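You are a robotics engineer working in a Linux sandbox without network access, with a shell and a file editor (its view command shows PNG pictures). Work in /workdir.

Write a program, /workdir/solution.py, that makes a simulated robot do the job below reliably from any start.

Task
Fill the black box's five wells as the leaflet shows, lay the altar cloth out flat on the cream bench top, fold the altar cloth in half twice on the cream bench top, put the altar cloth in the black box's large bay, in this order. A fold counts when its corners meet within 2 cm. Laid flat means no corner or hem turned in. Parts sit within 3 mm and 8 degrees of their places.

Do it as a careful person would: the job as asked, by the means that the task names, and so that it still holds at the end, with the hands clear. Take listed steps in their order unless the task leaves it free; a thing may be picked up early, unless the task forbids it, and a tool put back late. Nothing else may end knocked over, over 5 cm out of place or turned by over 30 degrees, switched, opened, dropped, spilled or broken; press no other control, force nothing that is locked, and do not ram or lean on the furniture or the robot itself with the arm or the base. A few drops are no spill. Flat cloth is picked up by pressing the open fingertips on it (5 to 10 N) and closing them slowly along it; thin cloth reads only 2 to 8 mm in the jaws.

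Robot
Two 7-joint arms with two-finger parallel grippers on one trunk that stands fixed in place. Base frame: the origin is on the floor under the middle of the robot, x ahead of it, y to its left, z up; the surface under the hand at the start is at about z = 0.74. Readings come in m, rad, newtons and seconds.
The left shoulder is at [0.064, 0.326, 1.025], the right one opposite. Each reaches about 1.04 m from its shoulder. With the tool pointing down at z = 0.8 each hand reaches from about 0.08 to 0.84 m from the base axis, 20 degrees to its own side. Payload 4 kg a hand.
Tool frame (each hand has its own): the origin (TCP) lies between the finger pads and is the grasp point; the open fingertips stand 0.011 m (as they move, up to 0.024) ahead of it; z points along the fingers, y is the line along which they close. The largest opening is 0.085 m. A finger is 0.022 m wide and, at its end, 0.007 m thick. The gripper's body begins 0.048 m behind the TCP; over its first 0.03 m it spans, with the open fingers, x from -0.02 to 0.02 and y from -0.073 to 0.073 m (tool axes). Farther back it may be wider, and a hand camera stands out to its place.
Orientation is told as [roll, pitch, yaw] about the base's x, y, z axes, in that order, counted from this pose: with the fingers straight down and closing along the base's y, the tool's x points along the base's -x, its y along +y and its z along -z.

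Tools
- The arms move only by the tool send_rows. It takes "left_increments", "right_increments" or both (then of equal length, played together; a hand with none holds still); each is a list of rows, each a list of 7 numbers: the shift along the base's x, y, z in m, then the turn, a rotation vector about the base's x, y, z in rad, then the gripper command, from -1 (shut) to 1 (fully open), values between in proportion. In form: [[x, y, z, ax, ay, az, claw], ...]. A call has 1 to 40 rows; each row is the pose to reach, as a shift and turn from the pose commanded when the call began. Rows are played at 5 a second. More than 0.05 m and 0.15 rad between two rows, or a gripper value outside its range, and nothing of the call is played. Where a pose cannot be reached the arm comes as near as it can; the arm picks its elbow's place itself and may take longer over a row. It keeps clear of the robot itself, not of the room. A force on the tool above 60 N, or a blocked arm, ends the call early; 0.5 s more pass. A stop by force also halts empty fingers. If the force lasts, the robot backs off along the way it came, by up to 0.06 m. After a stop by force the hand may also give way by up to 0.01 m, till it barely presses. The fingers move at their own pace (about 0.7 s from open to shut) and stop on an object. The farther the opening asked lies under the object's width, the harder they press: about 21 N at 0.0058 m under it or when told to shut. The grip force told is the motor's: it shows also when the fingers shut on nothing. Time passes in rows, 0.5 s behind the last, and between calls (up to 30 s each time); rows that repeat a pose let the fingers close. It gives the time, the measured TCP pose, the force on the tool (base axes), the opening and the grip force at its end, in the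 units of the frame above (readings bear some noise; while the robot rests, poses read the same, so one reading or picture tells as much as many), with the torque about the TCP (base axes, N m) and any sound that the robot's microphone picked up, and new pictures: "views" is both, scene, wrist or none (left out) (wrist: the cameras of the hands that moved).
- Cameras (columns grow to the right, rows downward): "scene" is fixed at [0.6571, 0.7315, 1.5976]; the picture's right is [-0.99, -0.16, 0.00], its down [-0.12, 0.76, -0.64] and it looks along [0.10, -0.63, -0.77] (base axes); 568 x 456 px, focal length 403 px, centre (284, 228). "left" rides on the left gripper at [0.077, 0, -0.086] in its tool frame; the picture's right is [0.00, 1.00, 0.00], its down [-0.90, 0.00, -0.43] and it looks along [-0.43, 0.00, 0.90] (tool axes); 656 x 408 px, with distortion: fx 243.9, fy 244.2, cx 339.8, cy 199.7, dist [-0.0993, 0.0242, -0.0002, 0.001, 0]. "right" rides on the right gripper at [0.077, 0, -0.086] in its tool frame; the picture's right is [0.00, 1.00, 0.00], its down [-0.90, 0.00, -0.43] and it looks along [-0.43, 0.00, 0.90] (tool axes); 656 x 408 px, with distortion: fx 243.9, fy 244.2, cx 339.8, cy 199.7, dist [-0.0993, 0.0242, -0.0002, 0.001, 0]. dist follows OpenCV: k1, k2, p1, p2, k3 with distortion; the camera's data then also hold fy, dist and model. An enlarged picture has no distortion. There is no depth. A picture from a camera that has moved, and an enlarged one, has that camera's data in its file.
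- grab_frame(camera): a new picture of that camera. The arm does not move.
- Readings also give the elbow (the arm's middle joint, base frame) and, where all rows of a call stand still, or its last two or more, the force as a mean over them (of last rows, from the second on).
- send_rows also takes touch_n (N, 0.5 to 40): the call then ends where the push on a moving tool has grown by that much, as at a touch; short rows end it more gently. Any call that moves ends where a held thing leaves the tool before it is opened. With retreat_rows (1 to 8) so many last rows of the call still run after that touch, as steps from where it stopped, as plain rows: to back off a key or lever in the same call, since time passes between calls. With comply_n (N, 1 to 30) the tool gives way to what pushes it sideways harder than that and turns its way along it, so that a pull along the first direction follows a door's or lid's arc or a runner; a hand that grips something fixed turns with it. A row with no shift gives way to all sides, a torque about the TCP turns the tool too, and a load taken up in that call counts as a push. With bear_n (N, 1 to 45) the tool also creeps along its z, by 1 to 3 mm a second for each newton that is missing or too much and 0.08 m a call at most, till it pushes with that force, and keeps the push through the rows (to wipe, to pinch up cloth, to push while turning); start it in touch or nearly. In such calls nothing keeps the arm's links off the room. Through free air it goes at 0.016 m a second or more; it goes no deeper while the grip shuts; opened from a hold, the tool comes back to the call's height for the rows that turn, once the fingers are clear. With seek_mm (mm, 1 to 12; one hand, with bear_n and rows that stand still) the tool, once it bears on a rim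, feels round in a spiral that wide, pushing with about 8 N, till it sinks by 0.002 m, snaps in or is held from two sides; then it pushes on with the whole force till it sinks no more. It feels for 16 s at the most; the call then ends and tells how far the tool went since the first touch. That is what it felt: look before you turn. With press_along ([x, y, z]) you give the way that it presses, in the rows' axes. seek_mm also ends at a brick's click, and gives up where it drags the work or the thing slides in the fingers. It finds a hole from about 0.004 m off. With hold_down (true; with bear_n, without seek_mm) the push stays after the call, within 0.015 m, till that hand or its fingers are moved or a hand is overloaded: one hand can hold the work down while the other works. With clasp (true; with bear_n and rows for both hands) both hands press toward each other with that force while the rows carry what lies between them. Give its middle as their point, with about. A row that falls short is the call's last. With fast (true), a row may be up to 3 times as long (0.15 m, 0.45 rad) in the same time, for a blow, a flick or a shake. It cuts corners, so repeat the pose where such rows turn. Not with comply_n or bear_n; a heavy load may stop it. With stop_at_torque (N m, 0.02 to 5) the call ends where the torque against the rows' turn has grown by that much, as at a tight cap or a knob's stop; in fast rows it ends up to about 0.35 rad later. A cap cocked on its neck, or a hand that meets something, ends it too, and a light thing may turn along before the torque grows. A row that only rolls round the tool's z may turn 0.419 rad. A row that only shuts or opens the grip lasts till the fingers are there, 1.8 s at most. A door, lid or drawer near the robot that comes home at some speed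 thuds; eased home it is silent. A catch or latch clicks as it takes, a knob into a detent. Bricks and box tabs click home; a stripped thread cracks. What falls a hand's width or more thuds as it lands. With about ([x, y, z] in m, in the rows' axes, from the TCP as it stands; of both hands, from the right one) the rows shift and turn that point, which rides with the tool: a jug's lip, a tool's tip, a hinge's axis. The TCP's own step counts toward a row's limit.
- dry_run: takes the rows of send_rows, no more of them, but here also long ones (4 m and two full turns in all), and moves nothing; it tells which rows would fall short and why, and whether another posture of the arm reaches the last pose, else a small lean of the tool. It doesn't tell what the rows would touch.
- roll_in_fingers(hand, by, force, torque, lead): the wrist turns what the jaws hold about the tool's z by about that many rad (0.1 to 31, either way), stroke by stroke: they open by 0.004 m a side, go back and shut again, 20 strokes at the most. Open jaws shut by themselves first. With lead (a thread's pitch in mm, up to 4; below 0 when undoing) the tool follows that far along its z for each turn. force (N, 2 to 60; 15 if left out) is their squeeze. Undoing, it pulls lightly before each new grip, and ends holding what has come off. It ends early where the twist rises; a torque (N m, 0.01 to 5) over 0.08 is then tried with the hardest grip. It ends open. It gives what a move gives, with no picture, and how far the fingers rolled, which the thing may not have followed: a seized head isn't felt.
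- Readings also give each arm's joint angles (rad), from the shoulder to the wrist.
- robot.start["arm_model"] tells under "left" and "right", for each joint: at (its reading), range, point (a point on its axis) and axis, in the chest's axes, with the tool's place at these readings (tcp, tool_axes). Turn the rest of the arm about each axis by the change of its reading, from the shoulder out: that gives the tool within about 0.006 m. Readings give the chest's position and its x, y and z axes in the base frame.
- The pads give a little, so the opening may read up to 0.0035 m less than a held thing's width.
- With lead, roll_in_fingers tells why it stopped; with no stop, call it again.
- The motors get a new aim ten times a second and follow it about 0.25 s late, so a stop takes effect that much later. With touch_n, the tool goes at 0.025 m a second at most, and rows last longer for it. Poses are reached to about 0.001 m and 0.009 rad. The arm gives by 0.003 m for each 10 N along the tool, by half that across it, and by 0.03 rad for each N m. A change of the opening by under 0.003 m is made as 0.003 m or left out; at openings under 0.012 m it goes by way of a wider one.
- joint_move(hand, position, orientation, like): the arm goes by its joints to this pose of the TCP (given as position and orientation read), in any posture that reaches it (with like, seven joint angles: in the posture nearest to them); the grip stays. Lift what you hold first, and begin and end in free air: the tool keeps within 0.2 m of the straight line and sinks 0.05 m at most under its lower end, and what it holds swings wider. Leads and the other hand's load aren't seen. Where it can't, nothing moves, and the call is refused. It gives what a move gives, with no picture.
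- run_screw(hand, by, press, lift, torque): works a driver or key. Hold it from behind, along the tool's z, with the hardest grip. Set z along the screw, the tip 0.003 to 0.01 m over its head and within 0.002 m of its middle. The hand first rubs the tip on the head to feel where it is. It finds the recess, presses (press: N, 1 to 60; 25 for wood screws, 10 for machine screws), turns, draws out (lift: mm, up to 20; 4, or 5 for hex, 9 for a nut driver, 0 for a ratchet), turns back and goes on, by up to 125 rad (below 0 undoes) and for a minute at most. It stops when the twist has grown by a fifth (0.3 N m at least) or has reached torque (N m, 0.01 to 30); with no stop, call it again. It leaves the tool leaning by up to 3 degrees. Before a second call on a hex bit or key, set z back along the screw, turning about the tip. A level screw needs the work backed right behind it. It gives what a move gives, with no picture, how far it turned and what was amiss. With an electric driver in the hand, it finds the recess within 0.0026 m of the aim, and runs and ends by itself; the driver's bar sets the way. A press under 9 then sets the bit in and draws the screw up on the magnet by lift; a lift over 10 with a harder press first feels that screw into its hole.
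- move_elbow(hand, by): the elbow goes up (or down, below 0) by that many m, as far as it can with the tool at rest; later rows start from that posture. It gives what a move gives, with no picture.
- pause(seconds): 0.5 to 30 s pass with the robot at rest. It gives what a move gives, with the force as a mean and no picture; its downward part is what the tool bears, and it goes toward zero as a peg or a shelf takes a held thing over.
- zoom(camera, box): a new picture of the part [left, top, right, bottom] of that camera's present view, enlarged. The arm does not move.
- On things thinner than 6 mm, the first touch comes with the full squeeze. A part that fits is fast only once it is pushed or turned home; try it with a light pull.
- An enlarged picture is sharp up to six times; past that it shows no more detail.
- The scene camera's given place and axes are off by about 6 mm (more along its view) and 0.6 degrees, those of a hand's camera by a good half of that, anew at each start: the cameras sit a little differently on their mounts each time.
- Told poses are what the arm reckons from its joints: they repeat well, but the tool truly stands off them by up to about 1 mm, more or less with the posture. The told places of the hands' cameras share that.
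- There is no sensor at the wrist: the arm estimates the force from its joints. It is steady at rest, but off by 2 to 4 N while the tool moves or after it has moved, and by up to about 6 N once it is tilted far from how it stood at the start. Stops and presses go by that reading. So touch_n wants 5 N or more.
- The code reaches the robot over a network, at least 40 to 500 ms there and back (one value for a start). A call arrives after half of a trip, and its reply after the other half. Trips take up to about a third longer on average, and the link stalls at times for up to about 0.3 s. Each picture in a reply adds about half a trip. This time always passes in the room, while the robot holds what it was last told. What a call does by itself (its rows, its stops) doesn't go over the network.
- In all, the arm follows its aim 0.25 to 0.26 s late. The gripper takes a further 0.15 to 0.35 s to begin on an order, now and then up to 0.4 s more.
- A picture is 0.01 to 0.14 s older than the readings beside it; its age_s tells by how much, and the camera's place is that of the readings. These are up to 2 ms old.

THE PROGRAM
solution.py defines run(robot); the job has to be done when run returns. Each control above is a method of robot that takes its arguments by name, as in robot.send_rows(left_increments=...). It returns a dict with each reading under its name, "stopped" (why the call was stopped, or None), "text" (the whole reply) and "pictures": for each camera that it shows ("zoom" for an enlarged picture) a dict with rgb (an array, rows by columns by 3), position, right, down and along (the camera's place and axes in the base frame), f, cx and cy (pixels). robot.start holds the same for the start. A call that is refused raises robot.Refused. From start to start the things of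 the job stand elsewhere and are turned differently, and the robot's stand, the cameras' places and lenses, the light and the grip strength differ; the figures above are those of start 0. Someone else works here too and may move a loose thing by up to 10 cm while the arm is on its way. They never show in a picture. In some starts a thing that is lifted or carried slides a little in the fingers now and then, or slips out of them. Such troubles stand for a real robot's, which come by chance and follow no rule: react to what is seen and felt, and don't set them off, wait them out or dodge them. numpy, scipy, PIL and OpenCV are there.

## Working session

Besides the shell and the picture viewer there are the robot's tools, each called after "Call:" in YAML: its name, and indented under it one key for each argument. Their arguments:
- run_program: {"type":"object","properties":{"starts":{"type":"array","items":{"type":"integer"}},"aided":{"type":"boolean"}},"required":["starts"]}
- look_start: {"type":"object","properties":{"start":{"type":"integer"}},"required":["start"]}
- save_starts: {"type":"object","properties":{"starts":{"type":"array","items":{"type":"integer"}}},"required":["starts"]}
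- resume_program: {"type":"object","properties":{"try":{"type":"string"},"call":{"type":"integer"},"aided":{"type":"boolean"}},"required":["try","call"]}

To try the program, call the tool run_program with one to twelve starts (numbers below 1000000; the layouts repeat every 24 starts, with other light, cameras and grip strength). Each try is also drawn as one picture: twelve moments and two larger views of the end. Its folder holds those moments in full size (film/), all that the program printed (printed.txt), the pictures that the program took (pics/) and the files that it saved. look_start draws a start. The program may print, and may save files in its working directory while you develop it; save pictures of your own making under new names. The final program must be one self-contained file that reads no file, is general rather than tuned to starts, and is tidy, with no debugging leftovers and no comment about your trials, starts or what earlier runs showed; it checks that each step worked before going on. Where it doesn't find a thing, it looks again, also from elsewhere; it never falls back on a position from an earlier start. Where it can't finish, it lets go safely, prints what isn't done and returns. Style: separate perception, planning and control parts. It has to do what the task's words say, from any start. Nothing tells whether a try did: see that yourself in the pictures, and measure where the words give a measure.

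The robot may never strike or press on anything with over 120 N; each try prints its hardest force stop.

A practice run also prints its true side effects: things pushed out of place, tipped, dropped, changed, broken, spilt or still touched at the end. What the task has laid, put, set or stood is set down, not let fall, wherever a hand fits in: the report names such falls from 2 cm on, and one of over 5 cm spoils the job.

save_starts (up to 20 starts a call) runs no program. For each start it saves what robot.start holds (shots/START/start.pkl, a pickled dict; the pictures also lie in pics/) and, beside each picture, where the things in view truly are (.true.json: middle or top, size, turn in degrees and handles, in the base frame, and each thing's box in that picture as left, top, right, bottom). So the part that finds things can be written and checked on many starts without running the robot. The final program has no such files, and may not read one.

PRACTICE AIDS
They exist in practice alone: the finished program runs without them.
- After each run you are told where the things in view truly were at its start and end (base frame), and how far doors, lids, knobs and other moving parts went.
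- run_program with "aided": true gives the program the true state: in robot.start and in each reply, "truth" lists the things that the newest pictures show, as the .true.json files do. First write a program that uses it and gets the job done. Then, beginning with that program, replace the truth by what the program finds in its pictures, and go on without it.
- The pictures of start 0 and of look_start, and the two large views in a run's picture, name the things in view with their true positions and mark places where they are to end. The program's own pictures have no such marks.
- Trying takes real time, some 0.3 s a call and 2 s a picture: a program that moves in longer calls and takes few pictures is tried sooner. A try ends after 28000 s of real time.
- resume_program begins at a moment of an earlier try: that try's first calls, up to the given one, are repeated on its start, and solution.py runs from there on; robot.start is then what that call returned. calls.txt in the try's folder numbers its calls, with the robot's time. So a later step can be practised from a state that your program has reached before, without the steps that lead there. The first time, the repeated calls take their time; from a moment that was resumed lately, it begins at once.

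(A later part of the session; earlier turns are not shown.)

```bash
cd /workdir && cat src/h_wells.py src/z_dev.py dev/e41.py dev/e40.py
```

```text
# ======================================================================================
# Control: filling the wells
# ======================================================================================

class Wells:
    """Finds the box and the parts and seats these, with the hand that is nearer to the box."""

    def __init__(self, arms, eyes, bench):
        self.arms, self.eyes, self.bench = arms, eyes, bench
        self.hand, self.box, self.overview = "right", None, None
        self.poses, self.seated = {}, set()

    # ---- looking

    def lookouts(self):
        """Pictures of the bench top from one place after another, the box's surroundings first."""
        lefts = (-0.3, 0.0, -0.55, 0.3, 0.55)
        if self.box:
            lefts = self.bench.local(self.box.origin)[1] + np.array([0.0, 0.2, -0.25, 0.45])
        for ahead, left in itertools.product((0.17, 0.08), lefts):
            target = self.bench.point(ahead, left, BENCH_Z)
            hand = self.hand if self.box else nearer_hand(target)
            facings = (self.bench.yaw, bearing(target - SHOULDER[hand]))
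            pose = viewpoint(hand, target, 0.4, facings, ahead=0.2)
            if pose:
                self.hand = hand
                self.arms.travel(hand, *pose, OVER_PARTS, FULL_OPEN)
                self.overview = self.eyes.look(hand, rebalance=True)
                yield self.overview

    def prepare(self):
        """Find the box, calibrate the camera on its stars and note where the parts are."""
        for view in self.lookouts():
            found = find_box(view)
            if found and self.calibrate(view, *found):
                self.note(self.eyes.view(self.hand, view.picture))
                return
        raise Failed("the box was not found")

    def calibrate(self, view, box, stars):
        sightings = [(view.picture, stars)]
        for swing in (1.2, -1.2):
            facings = [self.bench.yaw + swing * share for share in (1, 0.8, 0.6, 0.4, 0)]
            pose = viewpoint(self.hand, box.origin, 0.24, facings, ahead=0.1)
            if pose:
                self.arms.travel(self.hand, *pose, OVER_PARTS)
                view = self.eyes.look(self.hand)
                sightings += [(view.picture, found[1]) for found in [find_box(view)] if found]
        mount, misfit = fit_mount(sightings, box)
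        log("calib", len(sightings), mount, misfit)  # DEV
        if len(sightings) < 3 or misfit > 0.0005:
            return False
        self.eyes.mount[self.hand] = mount
        return self.note_box(self.eyes.view(self.hand, view.picture))

    def note_box(self, view):
        found = find_box(view)
        if found:
            self.box and span(self.box.origin, found[0].origin) > 0.002 and log("BOX MOVED", self.box, found[0])  # DEV
            self.box = found[0]
        return bool(found)

    def sightings(self, view, part, near, allowed=0.0012):
        """The likely poses of the part on the bench's front half, the best first."""
        allowed += 0.7 * view.pixel_size(at_height(near, BENCH_Z + 0.04))
        return [pose for pose in find_part(view, part, near, self.box)
                if pose.misfit < allowed and -0.01 < self.bench.local(pose.along(0.03))[0] < 0.4
                and not any(span(pose.foot, well_of(self.box, other)) < 0.012 for other in self.seated)]

    def note(self, view):
        """Note where the picture shows the parts that are still to be seated."""
        middle = view.on_level(view.centre, BENCH_Z)
        for part in set(PARTS) - self.seated:
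            for pose in self.sightings(view, part, middle)[:1]:
                self.poses[part] = pose
        log("noted", {p.name[:4]: (q.foot[:2].round(3).tolist(), q.upright, round(q.misfit, 4)) for p, q in self.poses.items()})  # DEV

    def obstacles(self, but=None):
        poses = {**self.poses, **{part: Pose(well_of(self.box, part), np.eye(3)) for part in self.seated}}
        return obstacle_points(self.box, {part: pose for part, pose in poses.items() if part != but})

    def leads(self, part):
        if part in self.poses:
            yield self.poses.pop(part)
        for view in self.lookouts():
            self.note_box(view)
            self.note(view)
            self.poses.pop(part, None)
            yield from self.sightings(view, part, view.on_level(view.centre, BENCH_Z))[:3]

    def locate(self, part):
        """The part's pose, as seen from close by just now."""
        for lead in self.leads(part):
            for _ in range(3):
                pose = self.inspect_standing(part, lead) if lead.upright else self.inspect_fallen(part, lead)
                log("inspect", part.name, lead.foot, lead.upright, "->", pose and (pose.foot.round(4).tolist(), pose.axes[:, 2].round(2).tolist(), round(pose.misfit, 5)), tell(self.arms, part))  # DEV
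                if pose and pose.upright == lead.upright and span(pose.along(0.03), lead.along(0.03)) < 0.012:
                    return pose
                lead = pose or self.second_guess(part, lead)
                if not lead:
                    break
        raise Failed(f"the {part.name} was not found")

    def second_guess(self, part, lead):
        """Where else the part may be, by a new picture: at the same place the other way up, or elsewhere."""
        view = self.eyes.look(self.hand)
        self.note_box(view)
        poses = [pose for pose in self.sightings(view, part, lead.foot, allowed=0.004)
                 if pose.upright != lead.upright and span(pose.along(0.03), lead.along(0.03)) < 0.05]
        poses += [pose for pose in self.sightings(view, part, lead.foot) if span(pose.foot, lead.foot) > 0.012]
        return min(poses, key=lambda pose: pose.misfit - 0.001 * (pose.upright != lead.upright), default=None)

    def inspect_standing(self, part, lead):
        grasp = plan_standing_grasp(self.hand, self.box, part, lead, self.obstacles(part))
        if not grasp:
            return None
        hover = at_height(grasp.at, lead.foot[2] + 0.122) - 0.012 * unit(at_height(grasp.axes[:, 0], 0))
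        self.arms.travel(self.hand, hover, grasp.axes, max(hover[2], OVER_PARTS - 0.01), 0.06)
        view = self.eyes.close_up(self.hand, lead.along(part.height), 0.035)
        poses = find_part(view, part, lead.foot, self.box, fallen=False)
        return poses[0] if poses and poses[0].misfit < 0.0007 else None

    def inspect_fallen(self, part, lead):
        middle, views = lead.along(part.height / 2), []
        outward = bearing(middle - SHOULDER[self.hand])
        above = viewpoint(self.hand, middle, 0.24, (outward,), ahead=0.1)
        for shift in (0.09, -0.09, 0.0) if above else ():
            at = above[0] + shift * heading(outward + PI / 2)
            if spare_reach(self.hand, at, above[1]) > 0:
                self.arms.travel(self.hand, at, above[1], OVER_PARTS, FULL_OPEN)
                views.insert(0, self.eyes.close_up(self.hand, middle, 0.06))
        pose = find_fallen(views, part, middle, self.box)
        return pose if pose and abs(pose.axes[2, 2]) < 0.8 else None

    # ---- handling

    def holds(self, part):
        return self.arms.opening(self.hand) > part.width - 0.008

    def take(self, part, pose, grasp):
        """Shut the fingers on the part. Returns its pose in the tool's frame, or None with the hand back up."""
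        arms, hand = self.arms, self.hand
        top = max(pose.along(part.height)[2], pose.foot[2] + part.width / 2, BOX_TOP)
        above = at_height(grasp.at, top + 0.027)
        arms.travel(hand, above, grasp.axes, max(above[2], min(arms.place(hand)[2], OVER_PARTS - 0.015)), grasp.opening)
        arms.go(hand, Step(grasp.at, grasp.axes), touch_n=8)
        log("take", arms.place(hand) - grasp.at, "room", grasp.room)  # DEV
        if np.linalg.norm(arms.place(hand) - grasp.at) < 0.007:
            arms.go(hand, Step(opening=0.0))
            log("grip", arms.opening(hand))  # DEV
            if abs(arms.opening(hand) - (grasp.opening - JAW_PLAY)) < 0.007:
                held = pose.held_at(arms.place(hand), arms.axes(hand))
                held.foot[1] -= held.along(part.height / 2)[1]
                return held
        self.let_go(grasp.opening)
        return None

    def let_go(self, opening, back=0.0):
        arms, hand = self.arms, self.hand
        clear = arms.place(hand) - back * unit(at_height(arms.axes(hand)[:, 0], 0) + 1e-6) + 0.3 * back * UP
        arms.go(hand, Step(opening=opening), Step(), Step(), Step(clear), Step(at_height(clear, OVER_PARTS)))

    def put_on_bench(self, part, held, upright):
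        """Stand the held part on a free spot, or lay it there so that it can be stood up."""
        arms, hand = self.arms, self.hand
        opening = min(FULL_OPEN, arms.opening(hand) + JAW_PLAY + 0.004)
        grid = self.bench.grid(np.arange(0.09, 0.25, 0.03), np.arange(-0.6, 0.6, 0.03), BENCH_Z).reshape(-1, 3)
        spots = [spot for spot in grid if is_bare(self.overview, spot)]
        goal = plan_set_down(hand, self.box, part, held, held.carried_to(arms.place(hand), arms.axes(hand)),
                             upright, spots, self.obstacles(part))
        if not goal:
            raise Failed(f"there is no free spot for the {part.name}")
        at, axes = goal
        log("put on bench", upright, at, axes[:, 2])  # DEV
        arms.travel(hand, at + SLIDE_ROOM * UP, axes, OVER_PARTS + SLIDE_ROOM)
        if self.holds(part):
            arms.go(hand, Step(at - 0.015 * UP, axes), touch_n=7)
            log("touch", arms.place(hand) - at, arms.reading["right_joint angles"], tell(arms, part))  # DEV
            self.poses[part] = held.carried_to(at_height(arms.place(hand), at[2]), arms.axes(hand))
        self.let_go(opening, back=0.05 if axes[2, 2] > -0.6 else 0.0)
        arms.reset_posture(hand, *rest_pose(hand))

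    def stand_up(self, part, pose):
        grasp = plan_lying_grasp(self.hand, part, pose, self.obstacles(part))
        if not grasp:
            raise Failed(f"the {part.name} lies out of reach")
        held = self.take(part, pose, grasp)
        if held:
            self.put_on_bench(part, held, upright=grasp.raises)

    def carry(self, part, held, axes, spot, rise=0.0, then=()):
        """Bring the held part's foot over the spot, high enough to go on over the spots `then`."""
        arms, hand = self.arms, self.hand
        route = [arms.place(hand) + arms.axes(hand) @ held.foot, spot, *then]
        at = at_height(spot, carry_lift(route, self.obstacles(part)) + rise) - axes @ held.foot
        arms.travel(hand, at, axes, at[2])
        self.holds(part) or log("LOST", arms.place(hand))  # DEV
        return self.holds(part)

    def lower(self, held, axes, spot, rim):
        """Lower the held part until it touches, and tell how far above the spot its foot then is."""
        arms, hand = self.arms, self.hand
        home = spot - axes @ held.foot
        over = home + UP * (rim - spot[2] + SLIDE_ROOM)
        if arms.go(hand, Step(at_height(home, arms.place(hand)[2]), axes), Step(over)):
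            arms.settle(hand, over, axes)
            arms.go(hand, Step(home - 0.006 * UP, axes), touch_n=7)
        return arms.place(hand)[2] - home[2]

    def seat(self, part, held):
        """Carry the held part to its well and lower it in. True if it has gone to the bottom."""
        arms, hand = self.arms, self.hand
        lean = np.arccos(-arms.axes(hand)[2, 2])

        def seating_axes():
            return tool(seating_facing(hand, self.box, part, lean) or self.box.yaw + PI / 2, lean)

        for attempt in range(3):
            near_end = -np.sign(seating_axes()[:, 0] @ heading(self.box.yaw + PI / 2))
            for inward, rise in ((0.0, 0.0), (0.06, 0.08), (0.13, 0.15)):
                before = self.box.point(WELL_ROW, part.well + 0.04 * near_end, 0)
                if not self.carry(part, held, seating_axes(), self.box.point(WELL_ROW - inward, 0.09 * near_end, 0),
                                  rise, [before]):
                    return False
                if self.note_box(self.eyes.look(hand)):
                    break
            axes = seating_axes()
            if attempt:
                floor, before = self.box.point(0.04, 0, EMBLEM_Z), self.box.point(0.08, part.well, 0)
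                self.carry(part, held, axes, floor)
                held.foot = held.foot - axes.T @ UP * self.lower(held, axes, floor, EMBLEM_Z)
                log("gauged", held.foot, tell(arms, part))  # DEV
                self.carry(part, held, axes, before, 0.02)
            short = self.lower(held, axes, well_of(self.box, part), BOX_TOP)
            log("insert", attempt, short, arms.force(hand), tell(arms, part))  # DEV
            if attempt and 0.006 < short < 0.024 and self.holds(part):
                level = arms.place(hand)[2]
                arms.go(hand, Step(rows=2), bear_n=9, seek_mm=4, press_along=[0, 0, -1])
                short += arms.place(hand)[2] - level
                log("seek", short, tell(arms, part))  # DEV
            if not self.holds(part):
                return False
            if -0.005 < short < 0.006:
                self.let_go(part.width + JAW_PLAY)
                return True
        self.put_on_bench(part, held, upright=True)
        return False

    def is_seated(self, part):
        view = self.eyes.look(self.hand)
        self.note_box(view)
        return shows_in_well(view, self.box, part)

    def place(self, part):
        for _ in range(8):
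            pose = self.locate(part)
            if not pose.upright:
                self.stand_up(part, pose)
                continue
            grasp = plan_standing_grasp(self.hand, self.box, part, pose, self.obstacles(part))
            held = grasp and self.take(part, pose, grasp)
            if held and self.seat(part, held) and self.is_seated(part):
                self.seated.add(part)
                log("SEATED", part.name, well_of(self.box, part), tell(self.arms, part))  # DEV
                return
        raise Failed(f"the {part.name} would not go into its well")

    def fill(self):
        self.prepare()
        for _ in range(3):
            for part in PARTS:
                if part not in self.seated:
                    self.place(part)
            view = next(view for view in self.lookouts() if self.note_box(view))
            self.seated = {part for part in PARTS if shows_in_well(view, self.box, part)}
            log("check", [p.name for p in self.seated])  # DEV
            if len(self.seated) == len(PARTS):
                return
        raise Failed("the parts do not stay in their wells")
import time as _time, pickle as _pickle
_T0=_time.time(); _ARMS=[None]
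def log(*a):
    t=_ARMS[0].reading['time_s'] if _ARMS[0] else 0
    print('[%5.1f]'%t,*[np.round(x,4).tolist() if isinstance(x,(np.ndarray,float)) else x for x in a],flush=True)
def tr(A,name='altar cloth'):
    return {t['name']:t for t in A.reading.get('truth',[])}.get(name)
def show(A,tag=''):
    t=tr(A)
    if not t: log(tag,'no cloth truth'); return
    c=np.array(t['own_corners']); g=[(i,j,np.linalg.norm(c[i]-c[j])) for i in range(4) for j in range(i+1,4)]
    log(tag,'open',t['lies_open'],'top',t['top_z'],' '.join('(%.3f %.3f %.3f)'%tuple(p) for p in c),' '.join('%d%d:%.0f'%(i,j,1000*d) for i,j,d in g)); return c
def tell(A,part,pose=None,facing=0):
    t=tr(A,part.name)
    if not t: return ''
    if pose is None: return 'TRUE %s tilt %s yaw %s z %s'%(t['centre'],t.get('tilt'),t['yaw'],t['foot_top_z'])
    return 'TRUE d %s dz %.4f tilt %s'%(Frame(pose.foot,facing).local(np.array(t['centre'])).round(4).tolist(),t['foot_top_z'][0]-pose.foot[2],t.get('tilt'))
def boot(robot):
    r=robot.pause(seconds=0.5); g=lambda h:1.0 if r[h+'_opening']>0.08 else -1.0 if r[h+'_opening']<0.01 else r[h+'_opening']/0.0425-1
    robot.start=robot.send_rows(left_increments=[[0,0,0,0,0,0,g('left')]],right_increments=[[0,0,0,0,0,0,g('right')]],views='wrist')
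    A=Arms(robot); _ARMS[0]=A; E=Eyes(robot,A); t=tr(A,'cream bench top'); yaw=wrap(np.radians(t['yaw']),PI)
    top=np.array(t.get('top',t.get('centre'))); return A,E,Frame(heading(yaw)*(top@heading(yaw)-0.36),yaw)
def run(robot):
    A=Arms(robot); _ARMS[0]=A; E=Eyes(robot,A)
    bench=find_bench([E.view(k,E.lens[k]) for k in HANDS]); log('bench',bench)
    for h in HANDS: A.reset_posture(h,*rest_pose(h))
    Wells(A,E,bench).fill(); log('cpu',_time.process_time(),'real',_time.time()-_T0)
SIDE,W,IN,F=0.15,0.042,0.032,9
def run(robot):
    A=Arms(robot); _ARMS[0]=A; E=Eyes.__new__(Eyes); A.wait(0.5); show(A,'start'); h='left'
    an=np.radians(10.5); d,e=heading(an),heading(an+PI/2); ctr=np.array([0.6267,0.2158,0]); crest=ctr+e*0.077
    ax=tool(an,0.0,-SIDE); off=0.02*np.sin(SIDE)
    p=crest+e*(W/2-IN+off)
    A.go(h,Step(at_height(p,0.82),ax,W),Step(at_height(p,0.785))); robot.grab_frame(camera=h)
    A.go(h,Step(at_height(p,0.75),rows=3),touch_n=6); log('touch',A.place(h),A.force(h)); q=A.place(h)
    A.go(h,Step(rows=3),bear_n=F,views='wrist'); log('bear',A.place(h),A.force(h)); q=A.place(h)
    A.go(h,Step(),Step(q-e*W/2,None,0.0,rows=6),Step(),bear_n=F,views='wrist'); log('closed',A.place(h),A.force(h),A.opening(h)); show(A)
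    q=A.place(h)
    A.go(h,Step(q+UP*0.02,rows=2),views='wrist'); log('up',A.opening(h)); show(A)
    A.go(h,Step(q+UP*0.10-e*0.03,tool(an),rows=5),views='wrist'); log('up',A.opening(h)); show(A)
    A.go(h,Step(q+UP*0.20-e*0.10,rows=5),views='wrist'); log('up',A.opening(h)); show(A); robot.grab_frame(camera='right')
    q=at_height(q-e*0.10,0); ax=tool(an,0,-0.3)
    A.go(h,Step(q+UP*0.905,ax,rows=4),Step(q+e*0.04+UP*0.875,rows=3),views='wrist'); show(A)
    A.go(h,Step(q+e*0.11+UP*0.82,rows=4),Step(q+e*0.16+UP*0.78,rows=4),views='wrist'); show(A)
    A.go(h,Step(None,None,0.03),Step(rows=2),Step(A.place(h)+e*0.02+UP*0.08)); show(A,'released')
    A.go(h,Step(q+e*0.08+UP*0.89,tool(an,0.3),0.085),views='wrist')
```

```bash
cd /workdir && cat src/f_plan_kit.py && sed -n 1,140p src/e_kit.py
```

```text
# ======================================================================================
# Planning: the parts
# ======================================================================================

GRIP_HEIGHT = 0.051  # of the TCP above a standing part's foot
JAW_PLAY = 0.012
OVER_PARTS = 0.875   # a TCP at this height passes over all parts
SLIDE_ROOM = 0.025   # kept under a carried part, which may slide down in the fingers
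TIP_AHEAD = 0.022    # of the fingertips before the TCP when nearly shut


@dataclass
class Grasp:
    at: np.ndarray
    axes: np.ndarray
    opening: float
    room: float = 0.0
    raises: bool = False  # whether more lean stands the part up


def obstacle_points(box, poses):
    """Points on the box's rim and on the parts {part: pose}."""
    top = box.grid(np.linspace(-BOX_HALF, BOX_END, 54), np.linspace(-BOX_HALF, BOX_HALF, 44), BOX_TOP).reshape(-1, 3)
    rim = top[np.abs(box.local(top)).max(1) > BAY_HALF - 0.001]
    points = [rim, rim - 0.012 * UP]
    for part, pose in poses.items():
        hull = Look((), tuple((part.width / 2, z) for z in np.linspace(0, part.height, 8)), sides=12)
        points.append(pose.foot + hull.outline @ pose.axes.T)
    return np.vstack(points)


def hand_room(at, axes, opening, points):
    """The least gap between the points and the fingers, their links, the gripper's body and its camera."""
    local = (points - at) @ axes
    local[:, 1] = np.abs(local[:, 1])
    half = opening / 2
    blocks = np.array([[(-0.011, half, -0.005), (0.011, half + 0.009, TIP_AHEAD)],
                       [(-0.014, half, -0.025), (0.014, half + 0.017, -0.005)],
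                       [(-0.02, half, -0.048), (0.02, half + 0.032, -0.025)],
                       [(-0.038, 0, -0.3), (0.038, 0.07, -0.06)],
                       [(0.04, 0, -0.12), (0.1, 0.025, -0.07)]])
    beyond = np.maximum(blocks[:, :1] - local, local - blocks[:, 1:])
    return float((np.linalg.norm(np.maximum(beyond, 0), axis=-1) + np.minimum(beyond.max(-1), 0)).min())


def reaches(hand, at, axes, margin=0.005):
    """Whether the hand gets to the pose from above."""
    return min(spare_reach(hand, at, axes), spare_reach(hand, at_height(at, OVER_PARTS), axes)) > margin


def grip_point(foot, facing, lean):
    """Where the TCP is when the pads' ends hold a part that stands on `foot`."""
    return foot + GRIP_HEIGHT * UP - 0.016 * np.sin(lean) * heading(facing)


def seating_facing(hand, box, part, lean):
    """The facing at the well that keeps the fingers out of the row and a prism's faces in line; or None."""
    row = box.yaw + PI / 2
    facings = [row + side * PI / 6 for side in (-1, 1, -5, 5)] if part.prism else [row, row + PI]
    spares = {facing: min(spare_reach(hand, grip_point(well_of(box, part, z), facing, lean), tool(facing, lean))
                          for z in (WELL_FLOOR, OVER_PARTS - GRIP_HEIGHT + 0.015)) for facing in facings}
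    facing = max(spares, key=lambda f: min(spares[f], 0.05) - 0.01 * abs(wrap(f)))
    return facing if spares[facing] > 0.008 else None


def plan_standing_grasp(hand, box, part, pose, points):
    """A grasp of a standing part that is clear of the points and leans as little as the way to its well allows."""
    for lean in np.arange(PLUMB_LEAN, 1.1, 0.05):
        seat = seating_facing(hand, box, part, lean)
        if seat is None:
            continue
        first, step = (bearing(pose.axes[:, 0]), PI / 3) if part.prism else (seat, PI / 18)
        options = []
        for facing in first + np.arange(round(2 * PI / step)) * step:
            grasp = Grasp(grip_point(pose.foot, facing, lean), tool(facing, lean), part.width + JAW_PLAY)
            if reaches(hand, grasp.at, grasp.axes):
                grasp.room = hand_room(grasp.at, grasp.axes, grasp.opening, points)
                options.append((min(grasp.room, 0.012) - 0.003 * abs(wrap(facing - seat)), grasp))
        if options:
            return max(options, key=lambda option: option[0])[1]
    return None


def plan_lying_grasp(hand, part, pose, points, margin=0.005):
    """A grasp of a fallen part. The best kind faces its top, so that raising the hand's lean stands it up."""
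    way, options = bearing(pose.axes[:, 2]), []
    kinds = [(0.0, lean, height, 0.02 - 0.004 * lean) for lean in (-0.45, -0.3, -0.15) for height in (0.044, 0.038)]
    kinds += [(swing, lean, part.height / 2, 0.002 * np.cos(swing) ** 2 - 0.002 * abs(lean))
              for swing in (0.0, PI, PI / 2, -PI / 2) for lean in (0.0, 0.3, 0.6, -0.3)]
    for swing, lean, height, merit in kinds:
        axes, middle = tool(way + swing, lean), pose.along(height)
        tips = middle - UP * (part.width / 2 - 0.003 - 0.011 * abs(np.sin(lean)))
        at = tips - TIP_AHEAD * axes[:, 2] + 0.008 * np.sin(lean) * heading(way + swing)
        opening = min(FULL_OPEN, (part.width if np.cos(swing) ** 2 > 0.5 else part.height) + JAW_PLAY)
        if reaches(hand, at, axes, margin):
            room = hand_room(at, axes, opening, points)
            options.append((min(room, 0.002) * 10 + merit, Grasp(at, axes, opening, room, merit > 0.01)))
    return max(options, key=lambda option: option[0])[1] if options else None


def plan_set_down(hand, box, part, held, now, upright, spots, points):
    """The TCP pose that stands or lays the held part on the nearest of the spots where it can be taken again.
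    `held` is the part's pose in the tool's frame and `now` in the base frame."""
    closing = now.axes @ held.axes[1]
    raised = Rotation.align_vectors([UP, closing], [now.axes[:, 2], closing], weights=[100, 1])[0].as_matrix()
    for spot in sorted(spots, key=lambda spot: span(spot, now.foot)):
        if np.linalg.norm((points - spot)[:, :2], axis=1).min() < 0.075:
            continue
        for yaw in bearing(spot - SHOULDER[hand]) + np.array([-0.35, 0.35, -0.7, 0.7, -1.1, 1.1, -1.5, 1.5]):
            if upright:
                pose = Pose(spot, turn(UP * (yaw - bearing(closing) - PI / 2)) @ raised @ now.axes)
            else:
                axes = turn(UP * (yaw - bearing(now.axes[:, 2]))) @ now.axes
                pose = Pose(spot + UP * part.width / 2 - 0.03 * axes[:, 2], axes)
            axes = pose.axes @ held.axes.T
            at = pose.foot - axes @ held.foot
            if (reaches(hand, at, axes, 0.015) and np.linalg.norm(wrist_offset(hand, at, axes)) > 0.36
                    and min(hand_room(at - back * axes[:, 2], axes, 0.05, points) for back in (0, 0.06)) > 0.012):
                again = (plan_standing_grasp(hand, box, part, pose, points) if upright
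                         else plan_lying_grasp(hand, part, pose, points, margin=0.025))
                if again and (upright or again.raises):
                    return at, axes
    return None


def carry_lift(route, points):
    """The height at which a held part's foot passes the points along this route."""
    way = np.vstack([np.linspace(a, b, 20) for a, b in zip(route, route[1:])])
    near = np.linalg.norm(points[:, None, :2] - way[:, :2], axis=-1).min(1) < 0.06
    return max([BOX_TOP, *points[near, 2]]) + SLIDE_ROOM

# ======================================================================================
# Perception: the bench, the box and the parts
# ======================================================================================

def find_bench(views):
    """The frame on the bench's front edge, nearest to the robot and heading into the bench."""
    points, inward = [], []
    for view in views:
        top = tidied(view.mask("bench"), 3, 2)
        pieces = blobs(top, 4000)
        if not pieces:
            continue
        top = np.zeros(top.shape, np.float32)
        top[tuple(np.vstack(pieces).T[::-1])] = 1
        smooth = cv2.GaussianBlur(top, (0, 0), 3)
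        rim = np.argwhere((top > 0) & (cv2.erode(top, disc(1)) == 0))
        slope = np.stack([np.gradient(smooth, axis=axis)[tuple(rim.T)] for axis in (1, 0)], -1)
        slope /= np.linalg.norm(slope, axis=1, keepdims=True) + 1e-9
        rim = rim[:, ::-1].astype(float)
        lit = view.sample(view.mask("dark").astype(np.float32), (rim - 7 * slope)[None])[0] < 0.5
        rim, slope = rim[lit], slope[lit]
        along = view.on_level(rim + 2 * slope[:, ::-1] * [1, -1], BENCH_Z) - view.on_level(rim, BENCH_Z)
        points.append(view.on_level(rim - 0.5 * slope, BENCH_Z))
        inward.append(np.arctan2(along[:, 1], along[:, 0]) - PI / 2)
    if not points:
        return None
    points, inward = np.vstack(points), np.concatenate(inward)
    best = np.zeros(len(points), bool)
    for yaw in np.arange(-1.3, 1.3, 0.01):
        facing = np.abs(wrap(inward - yaw)) < 0.3
        depth = points @ heading(yaw)
        counts, bins = np.histogram(depth[facing], np.arange(0.25, 0.9, 0.004))
        fits = facing & (np.abs(depth - bins[np.argmax(counts[1:] + counts[:-1]) + 1]) < 0.005)
        if fits.sum() > best.sum():
            best, rough = fits, yaw
    if best.sum() < 150:
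        return None
    local = Frame(np.zeros(3), rough).local(points[best])
    slope, depth = np.polyfit(local[:, 1], local[:, 0], 1)
    return Frame(depth * heading(rough - slope), rough - slope)


# The box in the frame of the emblem on the bay's floor; the first axis heads for the wells.
BOX_TOP, WELL_FLOOR, EMBLEM_Z = 0.774, 0.752, 0.745
BOX_HALF, BOX_END, BAY_HALF, WELL_ROW = 0.107, 0.159, 0.102, 0.131
STAR_RING, STAR_PHASE = 0.0505, -0.008


def stars_of(box):
    angles = STAR_PHASE + np.arange(7) * 2 * PI / 7
    return np.array([box.point(STAR_RING * np.cos(a), STAR_RING * np.sin(a), EMBLEM_Z) for a in angles])


def box_clearance(box, points):
    """How far these points lie outside the box's outline."""
    local = box.local(points) - [(BOX_END - BOX_HALF) / 2, 0]
    beyond = np.abs(local) - [(BOX_END + BOX_HALF) / 2, BOX_HALF]
    return np.linalg.norm(np.maximum(beyond, 0), axis=-1) + np.minimum(beyond.max(-1), 0)


def star_pixels(view):
    """The middles of the small gold spots that lie on a dark ground."""
    rgb = cv2.GaussianBlur(view.rgb.astype(np.float32), (0, 0), 0.6) / view.white.astype(np.float32)
    light, warmth, pixels = rgb @ np.float32([0.7, 0.3, 0]), rgb[..., 0] - rgb[..., 2], []
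    raised = cv2.morphologyEx(light, cv2.MORPH_TOPHAT, disc(7))
    for piece in blobs((raised > 0.07) & (warmth > 0.0), 3):
        low, high = piece.min(0) - 4, piece.max(0) + 5
        if not (view.inside(low, 0) and view.inside(high, 0)):
            continue
        window = light[low[1]:high[1], low[0]:high[0]]
        own = np.zeros(window.shape, np.uint8)
        own[tuple((piece - low).T[::-1])] = 1
        near = cv2.dilate(own, disc(1)) > 0
        ground = window[(cv2.dilate(own, disc(3)) > 0) & ~near]
        if np.percentile(ground, 85) < min(0.5, 0.75 * window[near].max()):
            weight = np.clip(window[near] - np.median(ground) - 0.02, 0, None)
            extent = np.ptp(view.on_level(piece, EMBLEM_Z), axis=0).max()
            if 0.003 < extent < 0.017:
                pixels.append(weight @ np.argwhere(near)[:, ::-1] / weight.sum() + low)
    return np.reshape(pixels, (-1, 2))


def outline_fit(view, box):
    """How much more of the bench shows just outside the box's outline than just inside it."""
    points = box.grid(np.arange(-0.14, 0.2, 0.01), np.arange(-0.14, 0.145, 0.01), BOX_TOP - 0.015)
    pixels, clearance = view.project(points), box_clearance(box, points)
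    pale, shown = view.sample(view.mask("bench").astype(np.float32), pixels), view.inside(pixels)
    outer, inner = pale[shown & (clearance > 0.008) & (clearance < 0.03)], pale[shown & (clearance < -0.008)]
    return outer.mean() - 5 * inner.mean() if len(outer) > 20 and len(inner) > 100 else -1.0


def find_box(view):
    """The box's frame and the pixels of the stars that gave it, by number; or None."""
    pixels = star_pixels(view)
    if len(pixels) < 5:
        return None
    seen = view.on_level(pixels, EMBLEM_Z)

    def gaps(frame):
        return np.linalg.norm(stars_of(frame)[:, None] - seen, axis=-1)

    rings = []
    for one, other in itertools.permutations(seen, 2):
        for angle in np.array([1, 2, 3]) * PI / 7:
            if abs(span(one, other) / (2 * STAR_RING * np.sin(angle)) - 1) < 0.06:
                centre = (one + other) / 2 + STAR_RING * np.cos(angle) * np.cross(UP, unit(other - one))
                rings.append(Frame(centre, bearing(one - centre) - STAR_PHASE))
    rings.sort(key=lambda frame: np.minimum(gaps(frame).min(1), 0.005).sum())
    for ring in rings[:1]:
        box = max((Frame(ring.origin, wrap(ring.yaw + k * 2 * PI / 7)) for k in range(7)),
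                  key=lambda frame: outline_fit(view, frame))
        numbers = np.flatnonzero(gaps(box).min(1) < 0.004)
        if len(numbers) >= 5 and outline_fit(view, box) > 0.2:
            matches = gaps(box).argmin(1)[numbers]
            fit = least_squares(
                lambda x: (stars_of(Frame(at_height(x, EMBLEM_Z), x[2]))[numbers] - seen[matches]).ravel(),
                [*box.origin[:2], box.yaw], loss="soft_l1", f_scale=0.0005)
            return Frame(at_height(fit.x, EMBLEM_Z), fit.x[2]), dict(zip(numbers, pixels[matches]))
    return None


def fit_mount(sightings, box):
    """The camera's true seat on the hand, from sightings (picture, stars) of the box at rest.
    Returns it with the misfit in metres."""
    def misfits(x):
        stars, parts = stars_of(Frame(at_height(x[6:], EMBLEM_Z), x[8])), []
        for picture, seen in sightings:
            view = View(picture, x[:6])
            parts.append((view.project(stars[list(seen)]) - list(seen.values())).ravel() * view.pixel_size(stars[0]))
        return np.r_[np.concatenate(parts), 0.0005 * x[:3] / 0.004, 0.0005 * x[3:6] / 0.006]

    fit = least_squares(misfits, np.r_[np.zeros(6), box.origin[:2], box.yaw], x_scale=0.001)
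    return fit.x[:6], float(np.sqrt(np.mean(fit.fun[:-6] ** 2)))


def well_of(box, part, z=WELL_FLOOR):
    return box.point(WELL_ROW, part.well, z)
```

```bash
cd /workdir && ls runs* 2>/dev/null | head -80; ls; for f in 8 9 10 11 12 13 14 15 16; do wc -l dev/e$f.py; done; nproc
```

```text
003_start13
004_start9
005_start9
006_start9
007_start9
008_start9
009_start9
010_start9
011_start9
012_start9
013_start9
014_start12
014_start18
014_start19
014_start9
015_start9
016_start9
017_start9
018_start9
019_start9
020_start9
021_start9
022_start9
023_start9
024_start9
025_start9
026_start9
027_start9
028_start9
029_start9
030_start9
031_start9
032_start9
033_start9
034_start9
035_start9
036_start0
036_start1
036_start16
036_start2
037_start3
037_start4
037_start5
038_start4
039_start9
040_start10
040_start3
040_start6
040_start7
040_start8
041_start4
dev
pics
runs
shots
solution.py
src
start0
tmp
19 dev/e8.py
23 dev/e9.py
42 dev/e10.py
6 dev/e11.py
22 dev/e12.py
24 dev/e13.py
25 dev/e14.py
14 dev/e15.py
34 dev/e16.py
2
```

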